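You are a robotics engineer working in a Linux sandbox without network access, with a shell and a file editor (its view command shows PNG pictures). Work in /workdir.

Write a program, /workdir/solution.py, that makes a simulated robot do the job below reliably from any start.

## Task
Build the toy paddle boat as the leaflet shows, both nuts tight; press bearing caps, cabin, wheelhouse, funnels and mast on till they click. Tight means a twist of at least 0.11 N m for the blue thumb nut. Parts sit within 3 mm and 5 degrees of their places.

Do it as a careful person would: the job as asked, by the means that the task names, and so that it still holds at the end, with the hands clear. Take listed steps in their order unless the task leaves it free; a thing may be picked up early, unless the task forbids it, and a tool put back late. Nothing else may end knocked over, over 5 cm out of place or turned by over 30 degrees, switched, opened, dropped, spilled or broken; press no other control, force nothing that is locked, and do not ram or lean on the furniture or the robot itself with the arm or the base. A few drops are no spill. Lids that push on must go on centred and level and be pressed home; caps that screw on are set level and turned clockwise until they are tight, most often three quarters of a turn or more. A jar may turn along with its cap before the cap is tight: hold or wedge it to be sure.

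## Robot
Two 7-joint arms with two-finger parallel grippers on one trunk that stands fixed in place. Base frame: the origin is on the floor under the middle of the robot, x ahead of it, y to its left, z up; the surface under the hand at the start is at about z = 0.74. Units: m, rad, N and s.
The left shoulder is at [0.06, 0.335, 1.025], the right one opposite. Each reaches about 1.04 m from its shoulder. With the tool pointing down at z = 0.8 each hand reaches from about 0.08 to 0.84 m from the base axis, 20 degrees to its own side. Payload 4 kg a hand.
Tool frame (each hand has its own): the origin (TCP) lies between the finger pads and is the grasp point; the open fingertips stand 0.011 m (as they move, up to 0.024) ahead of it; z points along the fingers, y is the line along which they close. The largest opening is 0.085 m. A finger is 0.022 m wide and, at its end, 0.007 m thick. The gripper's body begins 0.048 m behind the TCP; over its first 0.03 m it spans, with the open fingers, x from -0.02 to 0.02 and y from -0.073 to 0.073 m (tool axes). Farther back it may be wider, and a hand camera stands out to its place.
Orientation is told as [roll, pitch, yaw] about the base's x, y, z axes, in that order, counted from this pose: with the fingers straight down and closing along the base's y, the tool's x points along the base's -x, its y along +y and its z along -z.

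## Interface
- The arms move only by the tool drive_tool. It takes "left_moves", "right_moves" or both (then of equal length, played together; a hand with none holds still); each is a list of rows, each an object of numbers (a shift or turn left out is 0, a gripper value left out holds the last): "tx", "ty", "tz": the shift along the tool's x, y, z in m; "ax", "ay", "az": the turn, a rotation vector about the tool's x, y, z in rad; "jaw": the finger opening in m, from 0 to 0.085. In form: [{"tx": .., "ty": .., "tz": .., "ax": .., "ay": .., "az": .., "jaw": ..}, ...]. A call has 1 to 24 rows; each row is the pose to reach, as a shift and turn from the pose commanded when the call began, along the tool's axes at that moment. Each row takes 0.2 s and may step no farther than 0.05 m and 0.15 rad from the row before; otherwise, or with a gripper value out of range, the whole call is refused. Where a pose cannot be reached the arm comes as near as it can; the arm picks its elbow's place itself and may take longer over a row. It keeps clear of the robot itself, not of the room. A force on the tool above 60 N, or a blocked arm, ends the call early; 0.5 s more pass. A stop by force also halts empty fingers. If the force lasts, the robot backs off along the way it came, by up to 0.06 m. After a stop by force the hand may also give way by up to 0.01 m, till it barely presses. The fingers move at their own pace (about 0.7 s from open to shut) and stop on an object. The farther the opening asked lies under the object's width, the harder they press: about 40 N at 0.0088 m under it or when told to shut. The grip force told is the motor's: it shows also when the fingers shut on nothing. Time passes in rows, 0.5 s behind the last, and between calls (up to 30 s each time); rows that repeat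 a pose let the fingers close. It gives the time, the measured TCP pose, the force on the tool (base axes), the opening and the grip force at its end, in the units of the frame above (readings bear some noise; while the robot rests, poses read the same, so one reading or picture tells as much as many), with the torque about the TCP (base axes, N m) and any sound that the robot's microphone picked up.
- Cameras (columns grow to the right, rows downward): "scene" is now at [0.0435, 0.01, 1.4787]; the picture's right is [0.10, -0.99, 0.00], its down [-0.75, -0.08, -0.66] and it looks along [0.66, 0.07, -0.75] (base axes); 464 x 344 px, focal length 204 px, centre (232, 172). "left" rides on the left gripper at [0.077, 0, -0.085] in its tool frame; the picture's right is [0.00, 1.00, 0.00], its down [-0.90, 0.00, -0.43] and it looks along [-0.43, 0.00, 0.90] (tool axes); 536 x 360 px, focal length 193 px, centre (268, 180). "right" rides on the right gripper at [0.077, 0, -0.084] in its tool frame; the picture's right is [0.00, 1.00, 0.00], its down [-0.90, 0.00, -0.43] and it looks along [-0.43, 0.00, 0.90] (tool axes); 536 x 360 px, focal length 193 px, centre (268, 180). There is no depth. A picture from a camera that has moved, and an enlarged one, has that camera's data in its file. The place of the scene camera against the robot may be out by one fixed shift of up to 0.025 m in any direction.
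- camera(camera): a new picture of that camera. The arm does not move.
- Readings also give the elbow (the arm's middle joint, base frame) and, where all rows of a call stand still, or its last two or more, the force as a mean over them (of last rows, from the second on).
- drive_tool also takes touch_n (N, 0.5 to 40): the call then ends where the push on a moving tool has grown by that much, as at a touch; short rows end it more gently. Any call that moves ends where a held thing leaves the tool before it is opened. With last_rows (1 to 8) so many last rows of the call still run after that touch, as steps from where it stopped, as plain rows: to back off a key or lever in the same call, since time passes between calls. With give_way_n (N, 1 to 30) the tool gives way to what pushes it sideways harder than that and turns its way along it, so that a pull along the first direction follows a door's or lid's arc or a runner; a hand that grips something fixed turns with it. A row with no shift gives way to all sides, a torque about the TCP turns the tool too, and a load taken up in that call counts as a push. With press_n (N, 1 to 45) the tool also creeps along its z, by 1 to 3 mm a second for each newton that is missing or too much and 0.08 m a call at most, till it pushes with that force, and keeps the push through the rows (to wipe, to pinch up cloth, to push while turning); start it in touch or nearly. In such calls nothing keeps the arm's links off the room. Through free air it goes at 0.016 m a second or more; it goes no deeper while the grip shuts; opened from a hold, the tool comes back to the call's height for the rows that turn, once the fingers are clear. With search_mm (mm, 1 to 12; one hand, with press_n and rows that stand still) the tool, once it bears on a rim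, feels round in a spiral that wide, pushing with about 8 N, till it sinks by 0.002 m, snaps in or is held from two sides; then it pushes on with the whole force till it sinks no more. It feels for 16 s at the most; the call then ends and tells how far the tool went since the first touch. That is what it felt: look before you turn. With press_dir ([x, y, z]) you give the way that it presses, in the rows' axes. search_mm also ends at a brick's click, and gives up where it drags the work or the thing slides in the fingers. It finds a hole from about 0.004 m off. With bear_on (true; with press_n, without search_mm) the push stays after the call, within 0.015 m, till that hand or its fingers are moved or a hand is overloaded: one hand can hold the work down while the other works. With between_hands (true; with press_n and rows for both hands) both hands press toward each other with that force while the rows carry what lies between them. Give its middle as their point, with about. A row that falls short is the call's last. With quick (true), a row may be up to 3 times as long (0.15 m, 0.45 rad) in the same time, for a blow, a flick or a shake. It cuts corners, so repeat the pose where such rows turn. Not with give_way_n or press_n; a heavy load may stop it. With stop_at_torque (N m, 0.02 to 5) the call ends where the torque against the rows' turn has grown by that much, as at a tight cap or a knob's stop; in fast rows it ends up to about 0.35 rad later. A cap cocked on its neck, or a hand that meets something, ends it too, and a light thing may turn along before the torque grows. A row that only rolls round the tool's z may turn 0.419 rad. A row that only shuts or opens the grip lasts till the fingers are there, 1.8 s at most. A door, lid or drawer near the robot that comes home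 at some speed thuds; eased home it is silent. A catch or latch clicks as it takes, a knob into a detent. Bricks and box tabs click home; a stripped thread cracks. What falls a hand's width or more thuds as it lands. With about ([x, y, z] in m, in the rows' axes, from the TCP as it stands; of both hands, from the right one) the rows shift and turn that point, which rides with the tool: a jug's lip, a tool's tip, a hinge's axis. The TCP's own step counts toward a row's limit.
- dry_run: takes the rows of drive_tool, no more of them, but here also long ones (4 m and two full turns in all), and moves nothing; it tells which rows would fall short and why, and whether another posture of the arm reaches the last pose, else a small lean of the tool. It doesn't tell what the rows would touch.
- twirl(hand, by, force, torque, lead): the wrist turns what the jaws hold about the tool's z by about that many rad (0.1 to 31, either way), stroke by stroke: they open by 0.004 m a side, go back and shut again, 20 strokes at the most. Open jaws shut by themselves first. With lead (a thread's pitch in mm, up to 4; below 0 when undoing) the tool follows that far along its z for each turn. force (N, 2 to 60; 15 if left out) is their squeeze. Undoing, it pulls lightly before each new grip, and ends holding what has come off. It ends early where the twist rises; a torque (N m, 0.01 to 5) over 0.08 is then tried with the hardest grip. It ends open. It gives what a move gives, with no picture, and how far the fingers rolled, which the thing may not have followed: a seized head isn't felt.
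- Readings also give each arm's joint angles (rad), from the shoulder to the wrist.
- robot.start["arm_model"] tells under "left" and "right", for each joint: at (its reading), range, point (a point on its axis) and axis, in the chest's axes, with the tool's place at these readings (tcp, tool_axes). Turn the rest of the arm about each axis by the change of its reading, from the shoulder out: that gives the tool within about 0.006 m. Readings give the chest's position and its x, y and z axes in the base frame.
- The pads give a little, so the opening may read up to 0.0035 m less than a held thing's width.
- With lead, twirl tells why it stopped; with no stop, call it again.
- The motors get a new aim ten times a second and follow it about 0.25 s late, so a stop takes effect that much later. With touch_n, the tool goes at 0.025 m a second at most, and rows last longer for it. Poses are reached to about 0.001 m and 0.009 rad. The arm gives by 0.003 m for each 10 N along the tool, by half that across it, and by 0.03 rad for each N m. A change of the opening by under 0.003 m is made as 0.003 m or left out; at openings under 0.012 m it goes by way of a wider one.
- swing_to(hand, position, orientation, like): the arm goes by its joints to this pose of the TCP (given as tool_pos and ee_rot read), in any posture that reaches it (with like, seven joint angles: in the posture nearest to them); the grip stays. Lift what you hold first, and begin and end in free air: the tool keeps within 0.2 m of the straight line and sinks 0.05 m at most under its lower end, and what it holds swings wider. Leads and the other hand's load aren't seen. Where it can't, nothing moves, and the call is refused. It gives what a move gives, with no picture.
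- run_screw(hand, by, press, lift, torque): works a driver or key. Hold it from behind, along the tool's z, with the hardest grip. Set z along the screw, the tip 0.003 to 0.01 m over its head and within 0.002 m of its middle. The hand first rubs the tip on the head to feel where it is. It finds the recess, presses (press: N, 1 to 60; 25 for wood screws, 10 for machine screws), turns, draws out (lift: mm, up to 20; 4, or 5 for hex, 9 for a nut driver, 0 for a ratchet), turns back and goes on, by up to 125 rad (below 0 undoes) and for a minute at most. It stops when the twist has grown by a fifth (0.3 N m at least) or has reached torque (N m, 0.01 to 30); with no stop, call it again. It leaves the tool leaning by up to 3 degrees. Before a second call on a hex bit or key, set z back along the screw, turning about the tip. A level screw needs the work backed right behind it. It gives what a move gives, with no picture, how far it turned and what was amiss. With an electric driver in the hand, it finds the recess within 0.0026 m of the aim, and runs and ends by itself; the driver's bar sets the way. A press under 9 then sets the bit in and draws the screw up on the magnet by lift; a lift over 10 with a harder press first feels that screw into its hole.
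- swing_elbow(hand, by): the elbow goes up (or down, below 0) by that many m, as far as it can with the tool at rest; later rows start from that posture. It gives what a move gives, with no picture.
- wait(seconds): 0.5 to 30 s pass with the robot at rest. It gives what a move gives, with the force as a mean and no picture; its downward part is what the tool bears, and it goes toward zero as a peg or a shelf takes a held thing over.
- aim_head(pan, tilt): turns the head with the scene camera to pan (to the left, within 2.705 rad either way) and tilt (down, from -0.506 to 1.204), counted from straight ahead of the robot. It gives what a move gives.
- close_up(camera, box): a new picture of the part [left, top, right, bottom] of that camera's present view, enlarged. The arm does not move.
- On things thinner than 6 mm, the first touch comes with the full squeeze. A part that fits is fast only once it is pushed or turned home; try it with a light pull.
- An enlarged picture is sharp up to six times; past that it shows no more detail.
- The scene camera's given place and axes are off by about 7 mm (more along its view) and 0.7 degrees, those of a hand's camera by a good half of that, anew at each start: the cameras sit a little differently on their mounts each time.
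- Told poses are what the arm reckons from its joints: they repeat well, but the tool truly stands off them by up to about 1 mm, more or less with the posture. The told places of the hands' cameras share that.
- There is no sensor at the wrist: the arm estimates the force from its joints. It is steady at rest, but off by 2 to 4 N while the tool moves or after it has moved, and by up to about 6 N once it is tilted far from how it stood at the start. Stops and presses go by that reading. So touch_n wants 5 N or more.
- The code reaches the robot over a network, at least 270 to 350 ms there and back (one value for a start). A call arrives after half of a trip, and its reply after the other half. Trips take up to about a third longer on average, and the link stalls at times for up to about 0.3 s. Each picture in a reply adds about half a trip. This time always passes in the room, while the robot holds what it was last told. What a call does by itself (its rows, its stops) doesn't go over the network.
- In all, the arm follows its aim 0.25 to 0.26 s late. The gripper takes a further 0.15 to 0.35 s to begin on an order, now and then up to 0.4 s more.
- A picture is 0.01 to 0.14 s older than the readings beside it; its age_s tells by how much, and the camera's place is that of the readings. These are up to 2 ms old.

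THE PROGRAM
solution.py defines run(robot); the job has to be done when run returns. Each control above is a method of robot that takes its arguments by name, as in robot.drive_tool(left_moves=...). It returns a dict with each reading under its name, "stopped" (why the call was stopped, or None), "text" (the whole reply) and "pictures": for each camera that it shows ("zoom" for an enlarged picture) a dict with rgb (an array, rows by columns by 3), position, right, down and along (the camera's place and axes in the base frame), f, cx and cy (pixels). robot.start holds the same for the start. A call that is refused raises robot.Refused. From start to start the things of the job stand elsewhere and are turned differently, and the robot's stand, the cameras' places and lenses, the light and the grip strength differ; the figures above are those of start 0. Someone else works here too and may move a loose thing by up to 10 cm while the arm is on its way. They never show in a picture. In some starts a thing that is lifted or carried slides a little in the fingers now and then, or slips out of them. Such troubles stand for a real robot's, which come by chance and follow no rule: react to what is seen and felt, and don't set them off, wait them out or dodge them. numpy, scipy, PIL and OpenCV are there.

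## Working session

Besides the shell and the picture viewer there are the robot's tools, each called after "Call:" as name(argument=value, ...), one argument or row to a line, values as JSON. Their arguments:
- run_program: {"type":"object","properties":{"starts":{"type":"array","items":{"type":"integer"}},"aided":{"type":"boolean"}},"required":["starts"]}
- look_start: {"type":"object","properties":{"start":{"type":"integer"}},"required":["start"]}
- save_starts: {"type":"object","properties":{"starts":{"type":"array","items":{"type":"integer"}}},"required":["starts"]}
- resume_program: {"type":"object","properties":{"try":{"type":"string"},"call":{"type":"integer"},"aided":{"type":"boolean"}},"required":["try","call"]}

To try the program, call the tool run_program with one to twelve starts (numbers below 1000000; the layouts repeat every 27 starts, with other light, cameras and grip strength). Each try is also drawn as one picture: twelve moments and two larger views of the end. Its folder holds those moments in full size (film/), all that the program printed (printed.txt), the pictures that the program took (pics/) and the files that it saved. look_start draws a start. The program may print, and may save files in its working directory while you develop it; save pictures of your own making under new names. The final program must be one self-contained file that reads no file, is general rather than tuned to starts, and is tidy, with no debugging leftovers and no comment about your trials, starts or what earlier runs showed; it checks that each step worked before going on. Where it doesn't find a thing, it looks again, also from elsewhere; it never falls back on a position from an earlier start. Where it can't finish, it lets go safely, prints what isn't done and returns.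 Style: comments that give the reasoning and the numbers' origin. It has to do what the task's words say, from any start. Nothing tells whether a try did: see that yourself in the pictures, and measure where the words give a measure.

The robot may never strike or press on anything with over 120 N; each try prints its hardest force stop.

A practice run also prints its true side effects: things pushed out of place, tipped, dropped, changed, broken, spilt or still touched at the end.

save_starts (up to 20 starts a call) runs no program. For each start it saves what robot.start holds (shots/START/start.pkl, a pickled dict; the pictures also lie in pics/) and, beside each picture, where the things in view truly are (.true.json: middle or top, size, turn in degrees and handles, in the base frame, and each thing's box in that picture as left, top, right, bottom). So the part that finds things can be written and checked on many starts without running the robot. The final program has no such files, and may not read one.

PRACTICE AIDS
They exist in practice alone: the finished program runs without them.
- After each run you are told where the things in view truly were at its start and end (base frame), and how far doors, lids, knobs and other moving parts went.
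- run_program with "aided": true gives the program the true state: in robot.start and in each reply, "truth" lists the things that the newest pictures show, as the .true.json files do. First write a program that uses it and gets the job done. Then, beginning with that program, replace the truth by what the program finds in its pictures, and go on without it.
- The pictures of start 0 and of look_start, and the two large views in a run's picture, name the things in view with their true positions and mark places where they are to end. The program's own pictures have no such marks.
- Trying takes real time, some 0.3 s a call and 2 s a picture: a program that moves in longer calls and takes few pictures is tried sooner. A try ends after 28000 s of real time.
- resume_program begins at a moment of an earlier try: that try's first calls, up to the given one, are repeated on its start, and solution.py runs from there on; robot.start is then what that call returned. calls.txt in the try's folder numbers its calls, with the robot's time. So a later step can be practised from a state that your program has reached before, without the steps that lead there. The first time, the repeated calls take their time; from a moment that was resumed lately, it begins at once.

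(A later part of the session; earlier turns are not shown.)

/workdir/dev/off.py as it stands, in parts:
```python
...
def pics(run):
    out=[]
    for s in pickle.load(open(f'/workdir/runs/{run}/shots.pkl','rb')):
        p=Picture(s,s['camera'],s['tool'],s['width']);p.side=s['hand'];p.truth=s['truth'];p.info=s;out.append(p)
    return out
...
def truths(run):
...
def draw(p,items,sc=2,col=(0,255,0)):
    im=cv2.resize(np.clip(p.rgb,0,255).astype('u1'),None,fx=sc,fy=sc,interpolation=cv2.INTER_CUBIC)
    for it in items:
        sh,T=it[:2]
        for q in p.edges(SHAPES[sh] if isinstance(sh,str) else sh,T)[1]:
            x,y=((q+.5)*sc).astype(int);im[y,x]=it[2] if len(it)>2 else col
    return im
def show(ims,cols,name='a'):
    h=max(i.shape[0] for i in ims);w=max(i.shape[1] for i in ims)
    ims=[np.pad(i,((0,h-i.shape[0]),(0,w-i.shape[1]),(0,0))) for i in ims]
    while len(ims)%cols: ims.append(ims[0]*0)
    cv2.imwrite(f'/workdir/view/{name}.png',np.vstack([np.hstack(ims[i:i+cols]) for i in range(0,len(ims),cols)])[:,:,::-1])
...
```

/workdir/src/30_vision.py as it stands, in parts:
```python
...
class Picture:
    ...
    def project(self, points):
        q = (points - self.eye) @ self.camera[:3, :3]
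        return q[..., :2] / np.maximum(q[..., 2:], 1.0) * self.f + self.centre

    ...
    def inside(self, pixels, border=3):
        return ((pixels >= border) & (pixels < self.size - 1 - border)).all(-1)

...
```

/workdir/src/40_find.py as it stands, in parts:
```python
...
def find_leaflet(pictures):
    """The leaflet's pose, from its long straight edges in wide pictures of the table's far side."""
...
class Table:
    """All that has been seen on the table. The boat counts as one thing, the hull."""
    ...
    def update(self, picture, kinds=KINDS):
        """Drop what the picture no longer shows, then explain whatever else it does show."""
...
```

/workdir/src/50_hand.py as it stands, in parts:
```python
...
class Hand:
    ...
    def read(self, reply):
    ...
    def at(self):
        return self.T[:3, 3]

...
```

```bash
cd /workdir; sed -n 300,600p src/70_build.py; cat dev/harness.py dev/full.py dev/drop.py tools/mk.sh tools/res.sh tools/ed.py
```

```text
    def set_down(self, hand, T, room=5):
        """Put the held part down at T."""
        down = T @ inv(hand.load.T)
        self.travel(hand, shifted(down, (0, 0, 12)))
        hand.creep(shifted(down, (0, 0, -4)), 5)
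        self.let_go(hand, room)

    def shift_boat(self):
        """Slide the boat nearer if an upright hand can hardly reach one of its studs."""
        boat = self.find("hull")[0]
        note("spare", stud_reach(self.hands, boat.T))
        if stud_reach(self.hands, boat.T).min() > 35:
            return
        berth = plan_berth(self.hands, boat, self.table)
        note("berth", berth[:3, 3], yaw_of(berth), stud_reach(self.hands, berth))
        if stud_reach(self.hands, berth).min() < stud_reach(self.hands, boat.T).min() + 10:
            return
        plan = plan_move(self.hands, boat, berth, self.table, None if self.table.left["deck"] else DECKED_HULL_GRIPS)
        if not plan:
            return
        hand = plan.hand
        self.use(hand)
        self.travel(hand, self.over_boat(hand, boat.T @ plan.take), jaw=60)
        self.locate_boat(hand)
        self.grasp(plan)
        hand.move(berth @ inv(boat.T) @ hand.aim, step=8)
        boat.T = berth
        self.let_go(hand)
        self.locate_boat(hand)

    # ------------------------------------------------------------ fitting a part

    def aim(self, hand, step):
        """From a close look, the tool pose that puts the held part in its place."""
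        place = self.place_of(step)
        seat = apply(self.boat.T @ place, grid((24, 24), (24, 24)))
        picture = hand.look(np.vstack([self.near_load(hand), seat]))
        self.measure_load(hand, picture, (0.2, 0.15, 0.6, 0.004, 0.004, 0.004))
        base = self.locate_fitted(hand, picture, step.on, place @ inv(step.place), (0.7, 0.7, 0.15, 0.001, 0.001, 0.005))
        return base.T @ step.place @ inv(hand.load.T)

    def lower(self, hand, step, seated):
        """Ease the part over its peg or into its pocket; True once it has gone down all the way."""
        hand.sound = ""
        hand.move(shifted(seated, (0, 0, step.travel + 14)))
        hand.move(shifted(seated, (0, 0, step.travel + 3)))
        note("off", hand.at - seated[:3, 3], turn_of(hand.T @ inv(seated)) * 1000)
        touched = hand.creep(shifted(seated, (0, 0, -7)), 5)
        note("depth", step.kind, touched, hand.at - seated[:3, 3])
        # Heights are good to 2 mm; a part that lands on a peg or a rim stays 4 mm higher or more.
        limit = seated[2, 3] + REST[step.fit] + min(2.7, (step.travel - REST[step.fit]) / 2)
        # A firmer push slides it off a chamfer. Only on a rim is it worth feeling round, for that
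        # drags the light boat along.
        for options in ({}, {"search_mm": 3}):
            if touched and hand.at[2] > limit:
                hand.press(10, **options)
                note("search", step.kind, options, hand.at - seated[:3, 3])
        return touched and hand.at[2] <= limit

    def press_home(self, hand, step, seated):
        """Press harder and harder; True once the part clicks, False if it skids off instead."""
        start = hand.at
        for force in (14, 22, 30, 38, 45):
            if hand.clicked or norm((hand.at - start)[:2]) > 2.5 or hand.at[2] < seated[2, 3] - 4:
                break
            hand.press(force)
            note("press", step.kind, force, hand.at - seated[:3, 3], hand.clicked)
        hand.press(4)
        return hand.clicked

    def confirm(self, hand, kind, place):
        """See that a part that was let go lies in its place; looks twice before it says no."""
        for _ in range(2):
            T = self.boat.T @ place
            seen = self.locate_fitted(hand, hand.look(apply(T, SHAPES[kind].cloud * 1.3)), kind, place,
                                      (1.5, 1.5, 1.0, 0.02, 0.02, 0.02))
            # One view is good to some 3 mm; off its peg or pocket a part is 5 mm high or more.
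            if seen.support > 0.5 and np.abs(seen.at - T[:3, 3]).max() < 4.5:
                return
            hand.move(self.over_boat(hand, hand.T))
            self.locate_boat(hand)
        raise Trouble(f"the {kind} doesn't lie in its place")

    def fit(self, step):
        """Bring a part, put it in its place, and press it home if it is one that clicks."""
        if len(self.fitted) == 1:
            self.shift_boat()
        place = self.place_of(step)
        hand = self.take(step.kind, lambda: self.boat.T @ place)
        holder = None

        def view(height, back=0):
            T = shifted(self.boat.T @ place @ inv(hand.load.T), (0, 0, height))
            return shifted(T, -back * unit(T[:3, 0] * (1, 1, 0)))

        # The part hides its place unless it is held back; the deck does so even from close by.
        back = 90 if step.kind == "deck" else 0
        self.travel(hand, self.over_boat(hand, view(0, back or 45)))
        self.locate_boat(hand)
        hand.move(self.over_boat(hand, view(0, back)))
        if step.kind == "cap":      # the stern's arms overhang, so a push on them would tip the hull
            holder = self.other(hand)
            self.hold_boat(holder, [(68, 0, FLOOR)], [view(0), hand.T])
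        for _ in range(3):
            hand.move(view(step.travel + 22, back))
            seated = self.aim(hand, step)
            if self.lower(hand, step, seated) and (step.fit != "click" or self.press_home(hand, step, seated)):
                break
            hand.move(self.over_boat(hand, shifted(hand.T, (0, 0, seated[2, 3] - hand.at[2]))))
            hand.move(self.over_boat(hand, view(0, back)))
            self.locate_boat(hand)
        else:
            raise Trouble(f"the {step.kind} doesn't go into its place")
        self.boat.T = shifted(self.boat.T, (hand.at - seated[:3, 3]) * (1, 1, 0))     # it went along with the part
        self.let_go(hand)
        if holder:
            self.unhold(holder)
        if step.fit != "click":     # a click has told already
            self.thread_left = REST[step.fit]
            self.confirm(hand, step.kind, shifted(place, (0, 0, self.thread_left)))
        self.fitted.append((step.kind, self.place_of(step)))
        self.table.left[step.kind] -= 1
        self.boat.shape = self.table.shapes["hull"] = Shape().add(self.boat.shape).add(SHAPES[step.kind], self.place_of(step))

    def tighten(self, step):
        """Run a nut down with the hand on its side of the boat while the other one holds the boat."""
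        self.shift_boat()
        place, grip = self.place_of(step), GRIPS["nut"][0]
        side = (self.boat.T @ place)[1, 3] - apply(self.boat.T, (np.mean(STUDS), 0, 0))[1]
        hand = self.hands[int(side < 0)]

        def stance(at):
            # The strokes run clockwise from here, so the camera stays on the side away from the other hand.
            T = grip_pose(grip, hand.outward(flat(*at)) + 1.05 + 1.3 * hand.sign)
            return shifted(T, at)

        self.use(hand)
        self.travel(hand, self.over_boat(hand, stance((self.boat.T @ place)[:3, 3])), jaw=40)
        self.locate_boat(hand)
        T = stance((self.boat.T @ place)[:3, 3])
        spots = [(-92, -28), (-92, 28)] if place[0, 3] > 0 else [(70, -24), (70, 24), (91, 0)]
        self.hold_boat(self.other(hand), [(x, y, RIM + DECK_TOP) for x, y in spots],
                       [T @ pose((0, 0, -up), (0, 0, roll)) for roll in np.linspace(0, 2.7, 7) for up in (0, 30)])
        for _ in range(8):
            hand.move(shifted(T, (0, 0, 20)), jaw=grip.width + 10)
            picture = hand.look(apply(self.boat.T @ place, grid((22, 22), (22, 22), (20, 20))))
            nut = self.locate_fitted(hand, picture, "nut", shifted(place, (0, 0, max(self.thread_left, 0))),
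                                     (1.5, 1.5, 0.3, 0.004, 0.004, 0))
            T = stance(nut.at)
            if hand.creep(T, 7, step=4):
                raise Trouble("the fingers met something on their way down to the nut")
            reply = self.robot.twirl(hand=hand.side, by=15, force=15, torque=TIGHT, lead=PITCH)
            hand.read(reply)
            self.thread_left -= PITCH * reply["fingers rolled"] / (2 * np.pi)
            note("twirl", self.thread_left, reply["fingers rolled"], hand.at - T[:3, 3], yaw_of(T), yaw_of(hand.T))
            hand.move(shifted(hand.T, (0, 0, 20)))
            # Tight only if a fresh grip can't turn it on, and only at the end of the thread.
            if "rose" in str(reply["stopped"]) and reply["fingers rolled"] < 0.3:
                if self.thread_left > 1.5:
                    raise Trouble("the nut jams before it is down")
                self.unhold(self.other(hand))
                return
        raise Trouble("the nut does not get tight")

    # ------------------------------------------------------------ fallen and boxed-in parts

    def look_round(self, kind, place):
        """The part of this kind that lies any way round near a place, or None."""
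        def stations(hand, tilt):
            # The tool keeps its attitude, so that the camera's errors are the same in all four views.
            heading = flat(place[0], place[1], TABLE_Z + 280, hand.outward(flat(*place)))
            T = tool_pose((0, 0, 0), yaw_of(heading), tilt)
            eyes = apply(heading, [(-120, 0, 0), (0, 105, 0), (70, 0, 0), (0, -105, 0)])
            poses = [shifted(T, eye - (T @ hand.mount)[:3, 3]) for eye in eyes]
            return hand, [P for P in poses if hand.spare_reach(P) > 10
                          and clearance(P, 85, self.table.leaflet.points, 20) > 15]

        nearer = sorted(self.hands, key=lambda hand: norm(hand.shoulder - place))
        hand, poses = max((stations(*each) for each in product(nearer, (0.3, 0.45, 0.6))), key=lambda s: len(s[1]))
        if len(poses) < 2:
            return None
        self.use(hand)
        reach = 30 + norm(SHAPES[kind].cloud - SHAPES[kind].middle).max()
        heats = []
        for T in poses:
            self.travel(hand, T, jaw=85)
            picture = hand.look(place + grid((reach, reach), (reach, reach)))
            hiders = self.hiders(hand, picture) + [self.table.leaflet.body]
            heats.append((picture, oddness(picture, kind, self.table.things, hiders)))
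        middle = odd_middle(heats, place)
        thing = sight(kind, middle, [(p, self.table.blockers(p, middle, self.table.things)) for p, _ in heats])
        note("sight", kind, place, middle, thing.score, thing.T[2, :3], apply(thing.T, thing.shape.middle), thing.points[:, 2].min())
        for picture, _ in heats: trace(picture, thing.shape, thing.T, None)  # dev
        return thing if thing.score > 0.8 * Table.SURE else None

    def relocate(self, plan, T):
        """Carry out one of plan_rescues' plans; gives the part as it is seen at its new place."""
        hand, thing = plan.hand, plan.thing
        note("rescue", thing.kind, hand.side, plan.cost, plan.grip, plan.opening, "take", (thing.T @ plan.take)[2, :3], yaw_of(thing.T @ plan.take), "put", (T @ plan.take)[2, :3], yaw_of(T @ plan.take), T[:3, 3], T[2, :3])
        self.use(hand)
        self.travel(hand, shifted(thing.T @ plan.take, (0, 0, 55)), jaw=max(plan.opening, 60))
        picture = hand.look(np.vstack([thing.points - 7, thing.points + 7]))
        blockers = self.table.blockers(picture, thing.at, [t for t in self.table.things if t is not thing])
        start = hunt(thing.shape, [thing.T], grid((6, 0.7), (6, 0.7)), picture, blockers, 0.7)
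        seen = refine(thing.shape, Guess(thing.T, (3, 3, 0.3, 1e-4, 1e-4, 0.02)), picture, blockers, start)
        note("stray", seen.support, seen.at - thing.at)
        trace(picture, thing.shape, seen.T, blockers)
        if seen.support < 0.4:
            raise Trouble(f"the {thing.kind} is not where it lay")
        thing.T = seen.T
        self.lift_off(plan)
        self.set_down(hand, T, room=20)
        thing = self.look_round(thing.kind, apply(T, thing.shape.middle))
        if not thing:
            raise Trouble(f"the {plan.thing.kind} is not where it was put")
        self.table.things.append(standing(thing) or thing)
        return self.table.things[-1]

    def bring_out(self, thing):
        """Stand a part up at a free place, by quarter turns; if it is boxed in, move a neighbour first."""
        for _ in range(6):
            loose = sorted((t for t in self.table.things if t.kind != "hull" and norm(t.at - thing.at) < 120),
                           key=lambda t: (t is not thing, norm(t.at - thing.at)))
            plan, T = next((found for t in loose for found in plan_rescues(self.hands, t, self.table)), (None, None))
            if not plan:
                break
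            moved = self.relocate(plan, T)
            if plan.thing is thing:
                thing = moved
                if standing(thing):
                    return
        raise Trouble(f"no hand can get the {thing.kind} out and upright")

    # ------------------------------------------------------------ the whole job

    def free_hands(self):
        """Put back what the hands hold and park them."""
        for hand in self.hands:
            hand.set_jaw(None)
            if hand.load and hand.squeeze > 8 and hand.width > 5:
                hand.rise(25)
                self.set_down(hand, hand.home)
            elif hand.at[2] < 950:
                if hand.width > 2:
                    hand.set_jaw(hand.width + 4)
                hand.rise(70)
            hand.load = None
        for hand in self.hands:
            self.park(hand)

    def recover(self, kind):
        """After trouble with a part of this kind: look everything over again and stand up what has fallen."""
        table = self.table
        before = list(table.things)
        self.free_hands()
        table.things = table.of_kind("hull")
        views = self.survey()
        if self.missing(["hull"]):      # something may lie on it
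            table.things += [t for t in before if t.kind == "hull"]
        # A cap or a nut that has turned over looks much the same from afar.
        doubtful = [t for t in table.of_kind(kind) if t.kind != "hull" and all(norm(t.at - b.at) > 6 for b in before)]
        for thing in doubtful:
            table.things.remove(thing)
            seen = self.look_round(kind, thing.at + thing.shape.middle[2] * UP)
            table.things.append(seen and standing(seen) or seen or thing)
        for lost in self.missing(PINCHES):
            heats = [(picture, oddness(picture, lost, table.things, hiders)) for picture, hiders in views]
            note("odd", lost, [p[:2] for p in odd_places(heats)[:9]])
            for place in odd_places(heats)[:6]:
                seen = self.look_round(lost, place) if self.missing([lost]) else None
                if seen:
                    table.things.append(standing(seen) or seen)
        while fallen := [t for t in table.things if not standing(t)]:
            self.bring_out(fallen[0])

    def persist(self, action, step):
        """Do a step, putting things right and trying again after each mishap."""
        for attempt in range(6):
            try:
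                if attempt:
                    self.recover(step.kind)
                return action(step)
            except (Trouble, self.robot.Refused) as trouble:
                note("TROUBLE", trouble)
                print(f"Trouble with the {step.kind}: {trouble}.")
        raise Trouble(f"the {step.kind} could not be fitted")


# ======== development harness (not in the final program) ========
import pickle, time, traceback
np.set_printoptions(precision=2, suppress=True, linewidth=220)
SHOTS = []
def log(*a):
    with open('log.txt', 'a') as f: print(*a, file=f)
class Spy:
    def __init__(s, robot):
        s._r = robot; s.start = robot.start; s.Refused = robot.Refused; s.n = 0; s.truth = robot.start.get('truth'); s.calls=[]
    def __getattr__(s, name):
        def call(**kw):
            r = getattr(s._r, name)(**kw); s.n += 1
            if r.get('truth'): s.truth = r['truth']
            s.calls.append((name,kw,{k:v for k,v in r.items() if k!='pictures'}))
            if name not in ('camera', 'close_up'):
                side = kw.get('hand') or ('right' if 'right_moves' in kw else 'left')
                extra = [l for l in r['text'].split('\n') if not l.startswith(('left_', 'right_', 'chest', 'head', 'time_s', 'left joints', 'right joints'))]
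                opts = {k: v for k, v in kw.items() if not k.endswith('_moves') and k not in('hand','press_dir')}
                rows = kw.get(side + '_moves')
                if rows: opts['n'] = len(rows); opts['d'] = [round(rows[-1].get(k, 0) * 1000, 1) for k in ('tx', 'ty', 'tz', 'az')]; opts['jaw'] = rows[-1].get('jaw')
                log('  #%d' % (s.n+BASE), side[0], name[:5], *['%s=%s'%kv for kv in opts.items() if kv[1] is not None], '->', np.array(r[side + '_tool_pos']) * 1000, 'F', r[side + '_contact_force'], 'Tz', r[side + '_torque'][2], 'w', round(r[side + '_width'] * 1000, 1), r[side + '_grasp_force'], (r['stopped'] or '')[:60], [e[:300] for e in extra if not e.startswith('stopped in')] or '')
            return r
        return call
_look = Hand.look
def look(self, *a, **k):
    p = _look(self, *a, **k)
    SHOTS.append(dict(rgb=p.rgb.astype('u1'), f=p.f, cx=p.centre[0] + .5, cy=p.centre[1] + .5, camera=p.camera, tool=p.tool, width=p.width, hand=self.side, tag='#%d' % (self.robot.n+BASE), truth=self.robot.truth))
    log('  #%d picture %d zoom %.1f' % (self.robot.n+BASE, len(SHOTS) - 1, p.f / 193.4)); p.index = len(SHOTS) - 1
    return p
Hand.look = look
_run = run
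def run(robot):
    spy = Spy(robot)
    try: _run(spy)
    except BaseException:
        log(traceback.format_exc()); print(traceback.format_exc()[-400:])
    finally:
        pickle.dump(SHOTS, open('shots.pkl', 'wb')); pickle.dump(spy.calls, open('calls.pkl', 'wb'))
def note(*a): log('*',*[round(float(x),3) if isinstance(x,(float,np.floating)) else x for x in a])
def trace(p,shape,T,blockers):
    SHOTS[p.index].setdefault('marks',[]).append(p.edges(shape,T,blockers)[1].astype('f4'))
def save(b,name):
    "checkpoint for resume_program"
    st=dict(hands=[{k:v for k,v in vars(h).items() if k not in('robot','load')} for h in b.hands],fitted=b.fitted,left=b.table.left,leaflet=b.table.leaflet.T,
        things=[(t.kind,t.T,t.score) for t in b.table.things],loads=[h.load and (h.load.kind,h.load.T) for h in b.hands],extra=getattr(b,'extra',None),
        more={k:v for k,v in vars(b).items() if k not in('robot','hands','table','fitted','extra')})
    n=b.robot.n+BASE;pickle.dump(st,open('ck_%d.pkl'%n,'wb'));log('== checkpoint',name,'call',n)
def restore(robot):
    import base64
    st=pickle.loads(base64.b64decode(STATE));b=Builder.__new__(Builder);b.robot=robot;b.hands=[]
    for d,l in zip(st['hands'],st['loads']):
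        h=Hand.__new__(Hand);vars(h).update(d);h.robot=robot;h.aim=d.get('aim',d['T']);h.load=l and Thing(l[0],SHAPES[l[0]],l[1]);b.hands.append(h)
    b.fitted=st['fitted'];b.table=Table(st['leaflet']);b.table.left=st['left'];b.extra=st['extra'];vars(b).update(st['more'])
    whole=Shape()
    for k,T in b.fitted: whole.add(SHAPES[k],T)
    b.table.shapes['hull']=whole
    b.table.things=[Thing(k,b.table.shapes[k],T,s) for k,T,s in st['things']]
    return b
STATE=None;BASE=0
def go(b,first=0,last=99):
    for k,step in list(enumerate(STEPS))[first:last]:
        note('=== step',k,step.kind)
        b.persist(b.fit,step)
        if step.fit=='screw':
            save(b,'nut set %d'%k);b.persist(b.tighten,step)
        save(b,'step %d'%k)
    b.free_hands()
def run(robot):
    if STATE:
        b=restore(robot);go(b,len(b.fitted)-1)
    else:
        b=Builder(robot);b.get_ready();save(b,'survey');go(b)
def full_survey(b,tag):
    left,right=b.hands
    for hand, y, strips in ((left, 330, (370,)), (left, 120, (130,)), (right, -90, (-280, -60))):
        b.use(hand); b.travel(hand, tool_pose((600, y, 1110), 0, 0.28), jaw=85)
        hand.look()
        for strip, x in product(strips, (625, 835)):
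            hand.look([(x - 125, strip - 190, TABLE_Z), (x + 125, strip + 190, TABLE_Z)]);SHOTS[-1]['role']=('survey',tag)
def state(b): return dict(fitted=list(b.fitted),left=dict(b.table.left),leaflet=b.table.leaflet.T,things=[(t.kind,t.T,t.score) for t in b.table.things])
NAME={'weight':'ballast','float':'float','wheel':'paddle wheel','cap':'bearing cap','deck':'deck','nut':'thumb nut','purple sailor':'purple','green sailor':'green sailor','ring':'ring','cabin':'cabin','wheelhouse':'wheelhouse','funnel':'funnel','mast':'mast'}
def drop(b,kind,onboat,rng):
    thing=b.find(kind)[0];T0=thing.T
    hand=b.take(kind,lambda:T0).hand
    b.table.left[kind]-=1
    if onboat: target=apply(b.boat.T,(rng.uniform(-90,70),rng.uniform(-30,30),0))
    else:
        others=cKDTree(b.table.points()[:,:2]);pl=grid((80,10),(300,10))+(690,50,TABLE_Z)
        pl=pl[(others.query(pl[:,:2])[0]>45)&(norm(pl-hand.at)<330)&(pl[:,1]*hand.sign>-60)];target=pl[rng.integers(len(pl))]
    top=b.boat.points[:,2].max()
    up=shifted(hand.T,(0,0,top+rng.uniform(15,45)-TABLE_Z+(0 if onboat else 30)));hand.move(up)
    way=unit((target-hand.at)*(1,1,0))
    hand.move(shifted(up,(target-hand.at)*(1,1,0)-way*75))
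    hand.drive(hand.line(shifted(hand.T,way*130),33),jaw=min(85,hand.width+25));hand.load=None
    b.robot.wait(seconds=2)
    b.travel(hand,tool_pose((target[0]-90,target[1],1060),0,0.28),jaw=85)
    hand.look()
    c=[t for t in b.robot.truth if NAME[kind] in t['name'] and 'centre' in t]
    known=[t.at for t in b.table.things if t.kind==kind]+b.extra
    c=[t for t in c if all(norm(np.array(t['centre'][:2])*1e3-k[:2])>8 for k in known)]
    at=np.array(c[0]['centre'])*1e3 if c else target
    b.extra.append(at)
    note('dropped',kind,onboat,target,at,c[0] if c else None)
    hand.look(at+grid((125,125),(190,190)));SHOTS[-1].update(role=('mid',kind),state=state(b),at=at)
    if at[2]<700: return
    for off in ((-30,110),(-130,0),(-30,-110)):
        eye=np.array([at[0]+off[0],at[1]+off[1],TABLE_Z+280]);T=tool_pose((0,0,0),0,0.3);T=shifted(T,eye-(T@hand.mount)[:3,3])
        try: hand.move(T)
        except Trouble as e: note('view',e);continue
        hand.look(at+grid((45,45),(45,45),(20,20)));SHOTS[-1].update(role=('close',kind),state=state(b),at=at)
def run(robot):
    b=Builder(robot);b.extra=[];b.get_ready();b.survey()
    seed=int(abs(b.boat.at[0]*7+b.boat.at[1]));rng=np.random.default_rng(seed)
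    def attempt(*a):
        try: drop(b,*a,rng)
        except Trouble as e:
            note('TROUBLE',e)
            for h in b.hands: h.load=None;h.set_jaw(h.width+10);h.move(shifted(h.T,(0,0,80)))
    if seed%2:
        for kind,on in (('cap',1),('weight',1),('float',rng.random()<.5),('cap',0),('weight',0),('wheel',rng.random()<.5),('nut',0),('cabin',0),('funnel',0),('mast',0),('deck',1)): attempt(kind,on)
    else:
        b.fit(STEPS[6])
        for kind,on in (('nut',1),('purple sailor',1),('green sailor',0),('ring',1),('cap',0),('nut',0),('wheelhouse',0)): attempt(kind,on)
        try: b.fit(STEPS[12])
        except Trouble as e: note('TROUBLE',e);return
        for kind,on in (('funnel',1),('mast',1),('funnel',0)): attempt(kind,on)
    full_survey(b,'end');SHOTS[-1]['state']=state(b)
#!/bin/bash
# mk.sh [experiment.py]: development build of solution.py
cd /workdir; cat src/[0-9]*.py "$@" dev/harness.py > solution.py; python3 -m py_compile solution.py
#!/bin/bash
# res.sh RUN CALL exp.py : development build that resumes from a checkpoint
cd /workdir; cat src/[0-9]*.py $3 dev/harness.py > solution.py
echo "STATE='$(base64 -w0 runs/$1/ck_$2.pkl)';BASE=$2" >> solution.py; python3 -m py_compile solution.py
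def sub(f,a,b):
    f='/workdir/'+f;s=open(f).read(); assert s.count(a)==1,(f,a,s.count(a)); open(f,'w').write(s.replace(a,b))
def between(f,a,b,new):
    "replace from the start of a up to the start of b"
    f='/workdir/'+f;s=open(f).read();assert s.count(a)==1,(a,s.count(a));i=s.index(a);j=s.index(b,i+1) if b else len(s);open(f,'w').write(s[:i]+new+s[j:])
G,P,V,F,H,L,B=['src/'+n for n in ('10_geometry.py','20_parts.py','30_vision.py','40_find.py','50_hand.py','60_plan.py','70_build.py')]
```

```bash
cd /workdir; cat dev/off.py dev/tfind.py dev/tplan.py; ls runs | tail -30; cat tools/shots.py
```

```text
# offline helpers: load the sources and saved pictures
import glob,pickle,json,time,sys
for _f in sorted(glob.glob('/workdir/src/[0-9]*.py')): exec(compile(open(_f).read(),_f,'exec'))
np.set_printoptions(precision=2,suppress=True,linewidth=200)
NAMES={'red boat hull':'hull','steel ballast weight':'weight','orange float block':'float','yellow paddle wheel':'wheel','cream deck':'deck','green sailor':'green sailor','purple sailor':'purple sailor','orange life ring':'ring','black bearing cap':'cap','blue thumb nut':'nut','white cabin':'cabin','blue wheelhouse':'wheelhouse','red funnel':'funnel','yellow mast':'mast'}
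def pics(run):
    out=[]
    for s in pickle.load(open(f'/workdir/runs/{run}/shots.pkl','rb')):
        p=Picture(s,s['camera'],s['tool'],s['width']);p.side=s['hand'];p.truth=s['truth'];p.info=s;out.append(p)
    return out
def tpose(t):
    k=NAMES.get(t['name']) or ('mast' if 'mast' in t['name'] else None)
    if k is None: return None,None
    T=flat(t['centre'][0]*1e3,t['centre'][1]*1e3,740,np.radians(t['yaw']))
    if k=='hull':T=T@flat(27.5,0)
    if k=='wheelhouse':T=T@flat(-1,0)
    return k,T
def truths(run):
    out=[];other={}
    for n,kw,r in pickle.load(open(f'/workdir/runs/{run}/calls.pkl','rb')):
        for t in r.get('truth') or []:
            if 'centre' not in t: continue
            k,T=tpose(t)
            if k is None: other[t['name']]=t;continue
            if not any(k==a and norm(T[:3,3]-b[:3,3])<5 for a,b in out): out.append((k,T))
    return out,other
def draw(p,items,sc=2,col=(0,255,0)):
    im=cv2.resize(np.clip(p.rgb,0,255).astype('u1'),None,fx=sc,fy=sc,interpolation=cv2.INTER_CUBIC)
    for it in items:
        sh,T=it[:2]
        for q in p.edges(SHAPES[sh] if isinstance(sh,str) else sh,T)[1]:
            x,y=((q+.5)*sc).astype(int);im[y,x]=it[2] if len(it)>2 else col
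    return im
def show(ims,cols,name='a'):
    h=max(i.shape[0] for i in ims);w=max(i.shape[1] for i in ims)
    ims=[np.pad(i,((0,h-i.shape[0]),(0,w-i.shape[1]),(0,0))) for i in ims]
    while len(ims)%cols: ims.append(ims[0]*0)
    cv2.imwrite(f'/workdir/view/{name}.png',np.vstack([np.hstack(ims[i:i+cols]) for i in range(0,len(ims),cols)])[:,:,::-1])
SURVEYS=[d.split('/')[-1] for d in sorted(glob.glob('/workdir/runs/01[12]_*'))]
exec(open('/workdir/dev/off.py').read())
import os
os.environ['OMP_NUM_THREADS']='1'
Table.SURE=float(sys.argv[1])
for run in SURVEYS[int(sys.argv[2]):int(sys.argv[3])]:
    P=pics(run);tr,_=truths(run);t=time.time()
    tb=Table(find_leaflet([P[4],P[9]]));t1=time.time()-t
    for i in (4,9): tb.update(P[i],('hull','deck'))
    for p in P[11:]:
        p.table_tint=P[4 if p.side=='left' else 9].table_tint;tb.update(p)
    out=[];used=set()
    for th in sorted(tb.things,key=lambda t:list(KINDS).index(t.kind)):
        m=[(norm(T[:2,3]-th.at[:2]),i,T) for i,(k,T) in enumerate(tr) if k==th.kind]
        m=min(m,key=lambda a:a[0]) if m else (99,-1,None)
        if m[0]<8 or (th.kind in("mast","funnel") and th.score>.4):
            used.add(m[1]);per=KINDS[th.kind][4];dy=(yaw_of(th.T)-yaw_of(m[2])+per/2)%per-per/2 if per else 0
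            out.append(f'{th.kind[:2]}:{th.score:.2f}'+(f'/{m[0]:.0f}mm' if 8>m[0]>2.5 else '')+(f'/{np.degrees(dy):.0f}deg' if abs(dy)>.06 else ''))
        else: out.append(f'?{th.kind}:{th.score:.2f}@{th.at[0]:.0f},{th.at[1]:.0f}')
    print(run[4:],f'{t1:.0f}s {time.time()-t:.0f}s',*out,'MISSED',[(k,T[:2,3]) for i,(k,T) in enumerate(tr) if i not in used],flush=True)
exec(open('/workdir/dev/off.py').read())
def note(*a):pass
class R: pass
r=R();r.start=pickle.load(open('/workdir/shots/0/start.pkl','rb'))
hands=[Hand(r,'left'),Hand(r,'right')]
print([hands[0].spare_reach(pose((60+d,335,810),(np.pi,0,0))) for d in (660,700,730)])
for run in SURVEYS:
    o,oth=truths(run);P=pics(run)
    tb=Table(flat(930,50,740,0));tb.things=[Thing(k,SHAPES[k],T) for k,T in o]
    b=Builder.__new__(Builder);b.hands=hands;b.table=tb;b.fitted=[('hull',np.eye(4))]
    t=time.time();berth=plan_berth(hands,b.boat,tb)
    p=plan_move(hands,b.boat,berth,tb)
    print(run,b.boat.at[:2],round(yaw_of(b.boat.T),2),stud_reach(hands,b.boat.T),'->',berth[:2,3],round(yaw_of(berth),2),stud_reach(hands,berth),p and (p.hand.side,round(p.cost,1)),round(time.time()-t,1))
    if stud_reach(hands,b.boat.T).min()<35:b.boat.T=berth
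    out=[]
    for st in STEPS:
        pl=[plan_move(hands,t,b.boat.T@b.place_of(st),tb) for t in tb.of_kind(st.kind)]
        p=min(filter(None,pl),key=lambda p:p.cost,default=None)
        out.append('%s:%s'%(st.kind[:5],'-' if not pl else 'NONE' if not p else '%s%.0f/%.1f'%(p.hand.side[0],p.cost,norm(p.take[:2,2]))))
        if pl: tb.things.remove(p.thing if p else tb.of_kind(st.kind)[0])
        b.fitted.append((st.kind,b.place_of(st)));b.boat.shape=Shape().add(b.boat.shape).add(SHAPES[st.kind],b.place_of(st))
    print('    ',' '.join(out),round(time.time()-t,1))
018_start2
019_start0
019_start16
019_start2
019_start4
019_start5
019_start7
020_start2
021_start16
021_start2
021_start4
021_start7
022_start27
022_start28
022_start30
022_start32
022_start33
022_start35
022_start36
022_start37
022_start38
022_start39
022_start40
022_start44
023_start54
023_start55
023_start57
023_start59
023_start60
023_start62
import sys,pickle,numpy as np,cv2
# usage: shots.py run cols scale idx...   (pictures are shown turned by 180 degrees)
S=pickle.load(open(f'/workdir/runs/{sys.argv[1]}/shots.pkl','rb'))
cols=int(sys.argv[2]);sc=float(sys.argv[3])
idx=[]
for a in sys.argv[4:]:
    if ':' in a: i,j=a.split(':');idx+=list(range(int(i),min(int(j),len(S))))
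    else: idx.append(int(a))
ims=[]
for i in idx:
    im=np.zeros((360,536,3),np.uint8);x=S[i]['rgb'][:360,:536];im[:x.shape[0],:x.shape[1]]=x
    im=cv2.resize(im,None,fx=sc,fy=sc,interpolation=cv2.INTER_CUBIC if sc>1 else cv2.INTER_AREA)
    for m,c in zip(S[i].get('marks',[]),((0,255,0),(255,0,255),(0,255,255))):
        for q in m: im[min(int((q[1]+.5)*sc),im.shape[0]-1),min(int((q[0]+.5)*sc),im.shape[1]-1)]=c
    cv2.putText(im,f"{i} {S[i]['tag']}",(4,16),0,0.55,(255,255,0),1);ims.append(im)
while len(ims)%cols: ims.append(ims[0]*0)
cv2.imwrite('/workdir/view/a.png',np.vstack([np.hstack(ims[i:i+cols]) for i in range(0,len(ims),cols)])[:,:,::-1])
print(len(S))
```

```bash
cd /workdir; export OMP_NUM_THREADS=1; (python3 dev/tfind.py 0.23 0 10 > /tmp/f1.txt 2>&1 &) ; python3 dev/tfind.py 0.23 10 30 > /tmp/f2.txt 2>&1; sleep 5; cat /tmp/f1.txt /tmp/f2.txt
```

```text
start0 4s 28s hu:0.49 de:0.62 wh:0.58 ca:0.54 fl:0.47 ri:0.62 wh:0.40 fu:0.63 fu:0.56 nu:0.52 nu:0.56 ma:0.47 pu:0.59 gr:0.57 ca:0.68 ca:0.72 we:0.55 we:0.42 MISSED []
start9 4s 24s hu:0.49 de:0.56 wh:0.45 ca:0.57 fl:0.45 ri:0.59 wh:0.49 fu:0.54 fu:0.54 nu:0.44 nu:0.43 ma:0.43 gr:0.56 ca:0.63 ca:0.45/4deg we:0.48 we:0.25 MISSED [('purple sailor', array([ 708., -280.]))]
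```

```bash
cd /workdir; export OMP_NUM_THREADS=1; timeout 550 python3 dev/tplan.py 2>&1 | cut -c1-260
```

```text
[np.float64(67.99242460581104), np.float64(28.3745582645696), np.float64(-1.3659473794672294)]
011_start0 [735.58  60.57] -1.29 [ 50.5  -45.68] -> [655.58  30.57] -1.29 [116.14  38.32] ('left', np.float64(3.6)) 1.4
     weigh:l4/0.1 weigh:l3/0.0 float:l4/0.0 wheel:l4/0.0 cap:l4/0.0 cap:l4/0.0 deck:r6/0.4 nut:r4/0.1 nut:l6/0.4 purpl:l5/0.3 green:r6/0.0 ring:r4/0.1 cabin:l5/0.3 wheel:l5/0.3 funne:r6/0.4 funne:- mast:- 15.6
012_start1 [698.81  41.88] -1.99 [20.74 16.29] -> [668.81  21.88] -1.54 [81.76 39.31] ('left', np.float64(4.3)) 2.3
     weigh:l5/0.1 weigh:l3/0.0 float:l4/0.0 wheel:l6/0.0 cap:l5/0.0 cap:l4/0.0 deck:r5/0.3 nut:r4/0.1 nut:r6/0.4 purpl:r7/0.3 green:r6/0.0 ring:r4/0.1 cabin:l6/0.4 wheel:l5/0.3 funne:r5/0.4 funne:r7/0.4 mast:- 15.9
012_start11 [685.94  32.28] -2.02 [26.86 32.79] -> [645.94  32.28] -2.02 [64.32 67.26] ('right', np.float64(4.4)) 0.3
     weigh:l4/0.1 weigh:l3/0.0 float:l4/0.0 wheel:l7/0.0 cap:l7/0.1 cap:l7/0.4 deck:r6/0.4 nut:r3/0.0 nut:r5/0.4 purpl:r6/0.1 green:r5/0.0 ring:r2/0.0 cabin:l8/0.6 wheel:l6/0.4 funne:r5/0.3 funne:- mast:- 10.0
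012_start13 [715.65  54.7 ] -1.69 [ 34.69 -12.18] -> [655.65  24.7 ] -1.84 [68.84 58.43] ('left', np.float64(4.3)) 0.4
     weigh:l4/0.1 weigh:l3/0.0 float:l4/0.0 wheel:l6/0.0 cap:l6/0.1 cap:l4/0.0 deck:r5/0.3 nut:r3/0.1 nut:r5/0.4 purpl:r7/0.3 green:r5/0.0 ring:r3/0.0 cabin:l5/0.3 wheel:l5/0.3 funne:r5/0.3 funne:- mast:- 10.0
012_start16 [673.88  46.44] -1.83 [59.59 31.87] -> [653.88  26.44] -1.83 [71.99 58.86] ('left', np.float64(4.4)) 0.3
     weigh:l4/0.1 weigh:l3/0.0 float:l5/0.0 wheel:l5/0.0 cap:l6/0.1 cap:l5/0.1 deck:r7/0.6 nut:r3/0.1 nut:r5/0.4 purpl:r6/0.3 green:r5/0.0 ring:r3/0.0 cabin:l5/0.3 wheel:l4/0.1 funne:r5/0.3 funne:r8/0.4 mast:- 11.0
012_start17 [681.09  60.72] -2.06 [36.85 23.63] -> [651.09  40.72] -2.06 [59.18 59.3 ] ('left', np.float64(4.5)) 0.3
     weigh:l4/0.1 weigh:l3/0.0 float:l4/0.0 wheel:l8/0.3 cap:l7/0.1 cap:l5/0.3 deck:r7/0.6 nut:r4/0.1 nut:r5/0.4 purpl:r6/0.1 green:r6/0.0 ring:r2/0.0 cabin:l8/0.4 wheel:l4/0.1 funne:r5/0.4 funne:- mast:- 9.3
012_start2 [663.81  38.2 ] -1.8 [69.62 43.65] -> [653.81  28.2 ] -1.8 [75.73 57.14] ('left', np.float64(4.3)) 0.3
     weigh:l4/0.1 weigh:l3/0.0 float:l5/0.0 wheel:l5/0.0 cap:l6/0.1 cap:l4/0.0 deck:r6/0.4 nut:r4/0.1 nut:r6/0.4 purpl:r6/0.3 green:r6/0.1 ring:r3/0.0 cabin:l5/0.3 wheel:l10/0.6 funne:r5/0.4 funne:l7/0.6 mast:- 11.3
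012_start4 [735.7  51.5] -1.95 [ -8.5  -21.22] -> [645.7  61.5] -2.1 [66.69 53.79] ('right', np.float64(6.0)) 0.4
     weigh:l3/0.0 weigh:l3/0.0 float:l4/0.0 wheel:l5/0.1 cap:l7/0.1 cap:l4/0.0 deck:r8/0.6 nut:r3/0.1 nut:r5/0.4 purpl:r6/0.3 green:r6/0.1 ring:r2/0.0 cabin:l6/0.4 wheel:l4/0.1 funne:r5/0.4 funne:- mast:- 10.4
012_start5 [711.48  63.5 ] -1.1 [ 87.53 -32.91] -> [621.48  63.5 ] -1.55 [138.64  59.41] ('left', np.float64(3.3)) 1.3
     weigh:l3/0.0 weigh:l3/0.0 float:l4/0.0 wheel:l4/0.0 cap:l4/0.0 cap:l5/0.1 deck:r5/0.3 nut:r4/0.1 nut:r6/0.3 purpl:r7/0.3 green:r4/0.0 ring:r3/0.0 cabin:l6/0.4 wheel:l7/0.6 funne:r5/0.3 funne:r7/0.3 mast:- 11.9
012_start7 [747.83  32.77] -1.43 [ 20.03 -39.26] -> [687.83   2.77] -1.13 [86.73 16.52] ('left', np.float64(4.4)) 1.6
     weigh:r7/0.3 weigh:l5/0.1 float:l4/0.1 wheel:l3/0.0 cap:l4/0.0 cap:l4/0.0 deck:r5/0.3 nut:l4/0.3 nut:l3/0.0 purpl:l6/0.3 green:r7/0.4 ring:l5/0.4 cabin:l5/0.3 wheel:l6/0.4 funne:r6/0.3 funne:- mast:- 16.0
012_start9 [699.72  36.1 ] -1.36 [71.8  -0.43] -> [639.72  26.1 ] -1.36 [124.1   56.67] ('left', np.float64(3.2)) 0.3
     weigh:l4/0.1 weigh:l3/0.0 float:l3/0.0 wheel:l9/0.1 cap:l4/0.0 cap:l6/0.4 deck:r5/0.3 nut:r4/0.1 nut:r5/0.3 purpl:r7/0.3 green:r5/0.0 ring:r3/0.0 cabin:l6/0.4 wheel:l5/0.3 funne:r5/0.3 funne:- mast:- 9.9
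```

```bash
cd /workdir; cat /tmp/f1.txt
```

```text
start0 4s 28s hu:0.49 de:0.62 wh:0.58 ca:0.54 fl:0.47 ri:0.62 wh:0.40 fu:0.63 fu:0.56 nu:0.52 nu:0.56 ma:0.47 pu:0.59 gr:0.57 ca:0.68 ca:0.72 we:0.55 we:0.42 MISSED []
start1 4s 31s hu:0.51 de:0.61 wh:0.53 ca:0.60 fl:0.64 ri:0.63 wh:0.62 fu:0.49 fu:0.53 nu:0.51 nu:0.47 ma:0.52 gr:0.63 ca:0.48 ca:0.59 we:0.50 we:0.36 MISSED [('purple sailor', array([ 701., -273.]))]
start11 4s 23s hu:0.57 de:0.59 wh:0.57 ca:0.57/3mm fl:0.46 ri:0.61 wh:0.56/3mm fu:0.64 fu:0.59 nu:0.47 nu:0.53 ma:0.46 gr:0.56 ca:0.68 ca:0.35 we:0.41 we:0.32 MISSED [('purple sailor', array([ 711., -258.]))]
start13 4s 24s hu:0.49 de:0.63 wh:0.56 ca:0.63 fl:0.60 ri:0.62 wh:0.58 fu:0.58 fu:0.58 nu:0.53 nu:0.53 ma:0.46 gr:0.67 ca:0.74 ca:0.68 we:0.40 we:0.37 MISSED [('purple sailor', array([ 584., -260.]))]
start16 4s 28s hu:0.52 de:0.59 wh:0.58 ca:0.57 fl:0.61 ri:0.60 wh:0.58 fu:0.50 fu:0.50 nu:0.49 nu:0.53 ma:0.43 pu:0.51 gr:0.64 ca:0.55 ?cap:0.57@756,146 ca:0.44 we:0.44 we:0.35 MISSED []
start17 4s 21s hu:0.54 de:0.60 wh:0.56 ca:0.59 fl:0.54 ri:0.61 wh:0.48 fu:0.48 fu:0.62 nu:0.59 nu:0.52 ma:0.46 pu:0.56 gr:0.61 ca:0.44 ca:0.67 we:0.48 we:0.35 MISSED []
```

```bash
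cd /workdir; export OMP_NUM_THREADS=1; cat > /tmp/t.py <<'E'
exec(open('/workdir/dev/off.py').read())
run='012_start16';P=pics(run);tr,_=truths(run)
print([(k,T[:2,3].round().tolist()) for k,T in tr])
tb=Table(find_leaflet([P[4],P[9]]))
for i in (4,9): tb.update(P[i],('hull','deck'))
ims=[]
for p in P[11:]:
    p.table_tint=P[4 if p.side=='left' else 9].table_tint;tb.update(p)
    print([(round(t.score,2),t.at[:2].round().tolist()) for t in tb.things if t.kind=='cap'])
    if p.inside(p.project(np.array([756,146,745.]))): ims.append(draw(p,[(t.shape,t.T) for t in tb.things if t.kind=='cap'],sc=1.5))
show(ims,2)
E
python3 /tmp/t.py; cat /tmp/f1.txt | tail -4
```

```text
[('hull', [674.0, 46.0]), ('weight', [615.0, 257.0]), ('weight', [613.0, 340.0]), ('float', [594.0, 411.0]), ('wheel', [719.0, 311.0]), ('deck', [885.0, -269.0]), ('green sailor', [708.0, -204.0]), ('purple sailor', [739.0, -134.0]), ('ring', [583.0, -158.0]), ('cap', [652.0, 377.0]), ('nut', [672.0, -154.0]), ('nut', [814.0, -70.0]), ('cabin', [813.0, 294.0]), ('wheelhouse', [699.0, 437.0]), ('funnel', [709.0, -264.0]), ('funnel', [654.0, -282.0]), ('cap', [772.0, 409.0])]
[(np.float32(0.46), [652.0, 378.0]), (np.float32(0.57), [756.0, 146.0])]
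[(np.float32(0.46), [652.0, 378.0]), (np.float32(0.57), [756.0, 146.0])]
[(np.float32(0.55), [652.0, 377.0]), (np.float32(0.57), [756.0, 146.0])]
[(np.float32(0.55), [652.0, 377.0]), (np.float32(0.57), [756.0, 146.0]), (np.float32(0.44), [772.0, 410.0])]
[(np.float32(0.55), [652.0, 377.0]), (np.float32(0.57), [756.0, 146.0]), (np.float32(0.44), [772.0, 410.0])]
[(np.float32(0.55), [652.0, 377.0]), (np.float32(0.57), [756.0, 146.0]), (np.float32(0.44), [772.0, 410.0])]
[(np.float32(0.55), [652.0, 377.0]), (np.float32(0.57), [756.0, 146.0]), (np.float32(0.44), [772.0, 410.0])]
[(np.float32(0.55), [652.0, 377.0]), (np.float32(0.57), [756.0, 146.0]), (np.float32(0.44), [772.0, 410.0])]
start16 4s 28s hu:0.52 de:0.59 wh:0.58 ca:0.57 fl:0.61 ri:0.60 wh:0.58 fu:0.50 fu:0.50 nu:0.49 nu:0.53 ma:0.43 pu:0.51 gr:0.64 ca:0.55 ?cap:0.57@756,146 ca:0.44 we:0.44 we:0.35 MISSED []
start17 4s 21s hu:0.54 de:0.60 wh:0.56 ca:0.59 fl:0.54 ri:0.61 wh:0.48 fu:0.48 fu:0.62 nu:0.59 nu:0.52 ma:0.46 pu:0.56 gr:0.61 ca:0.44 ca:0.67 we:0.48 we:0.35 MISSED []
start2 4s 21s hu:0.57 de:0.62 wh:0.56 ca:0.58 fl:0.59 ri:0.63 wh:0.48 fu:0.50 fu:0.52 nu:0.51 nu:0.52 ma:0.50 pu:0.51 gr:0.64 ca:0.65 ca:0.64 we:0.38 we:0.24 MISSED []
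start4 4s 26s hu:0.55 de:0.63 wh:0.59 ca:0.61 fl:0.51 ri:0.63 wh:0.50 fu:0.52 fu:0.54 nu:0.55 nu:0.57 ma:0.45 pu:0.56 gr:0.63 ca:0.68 ca:0.49 we:0.50 we:0.36 MISSED []
```

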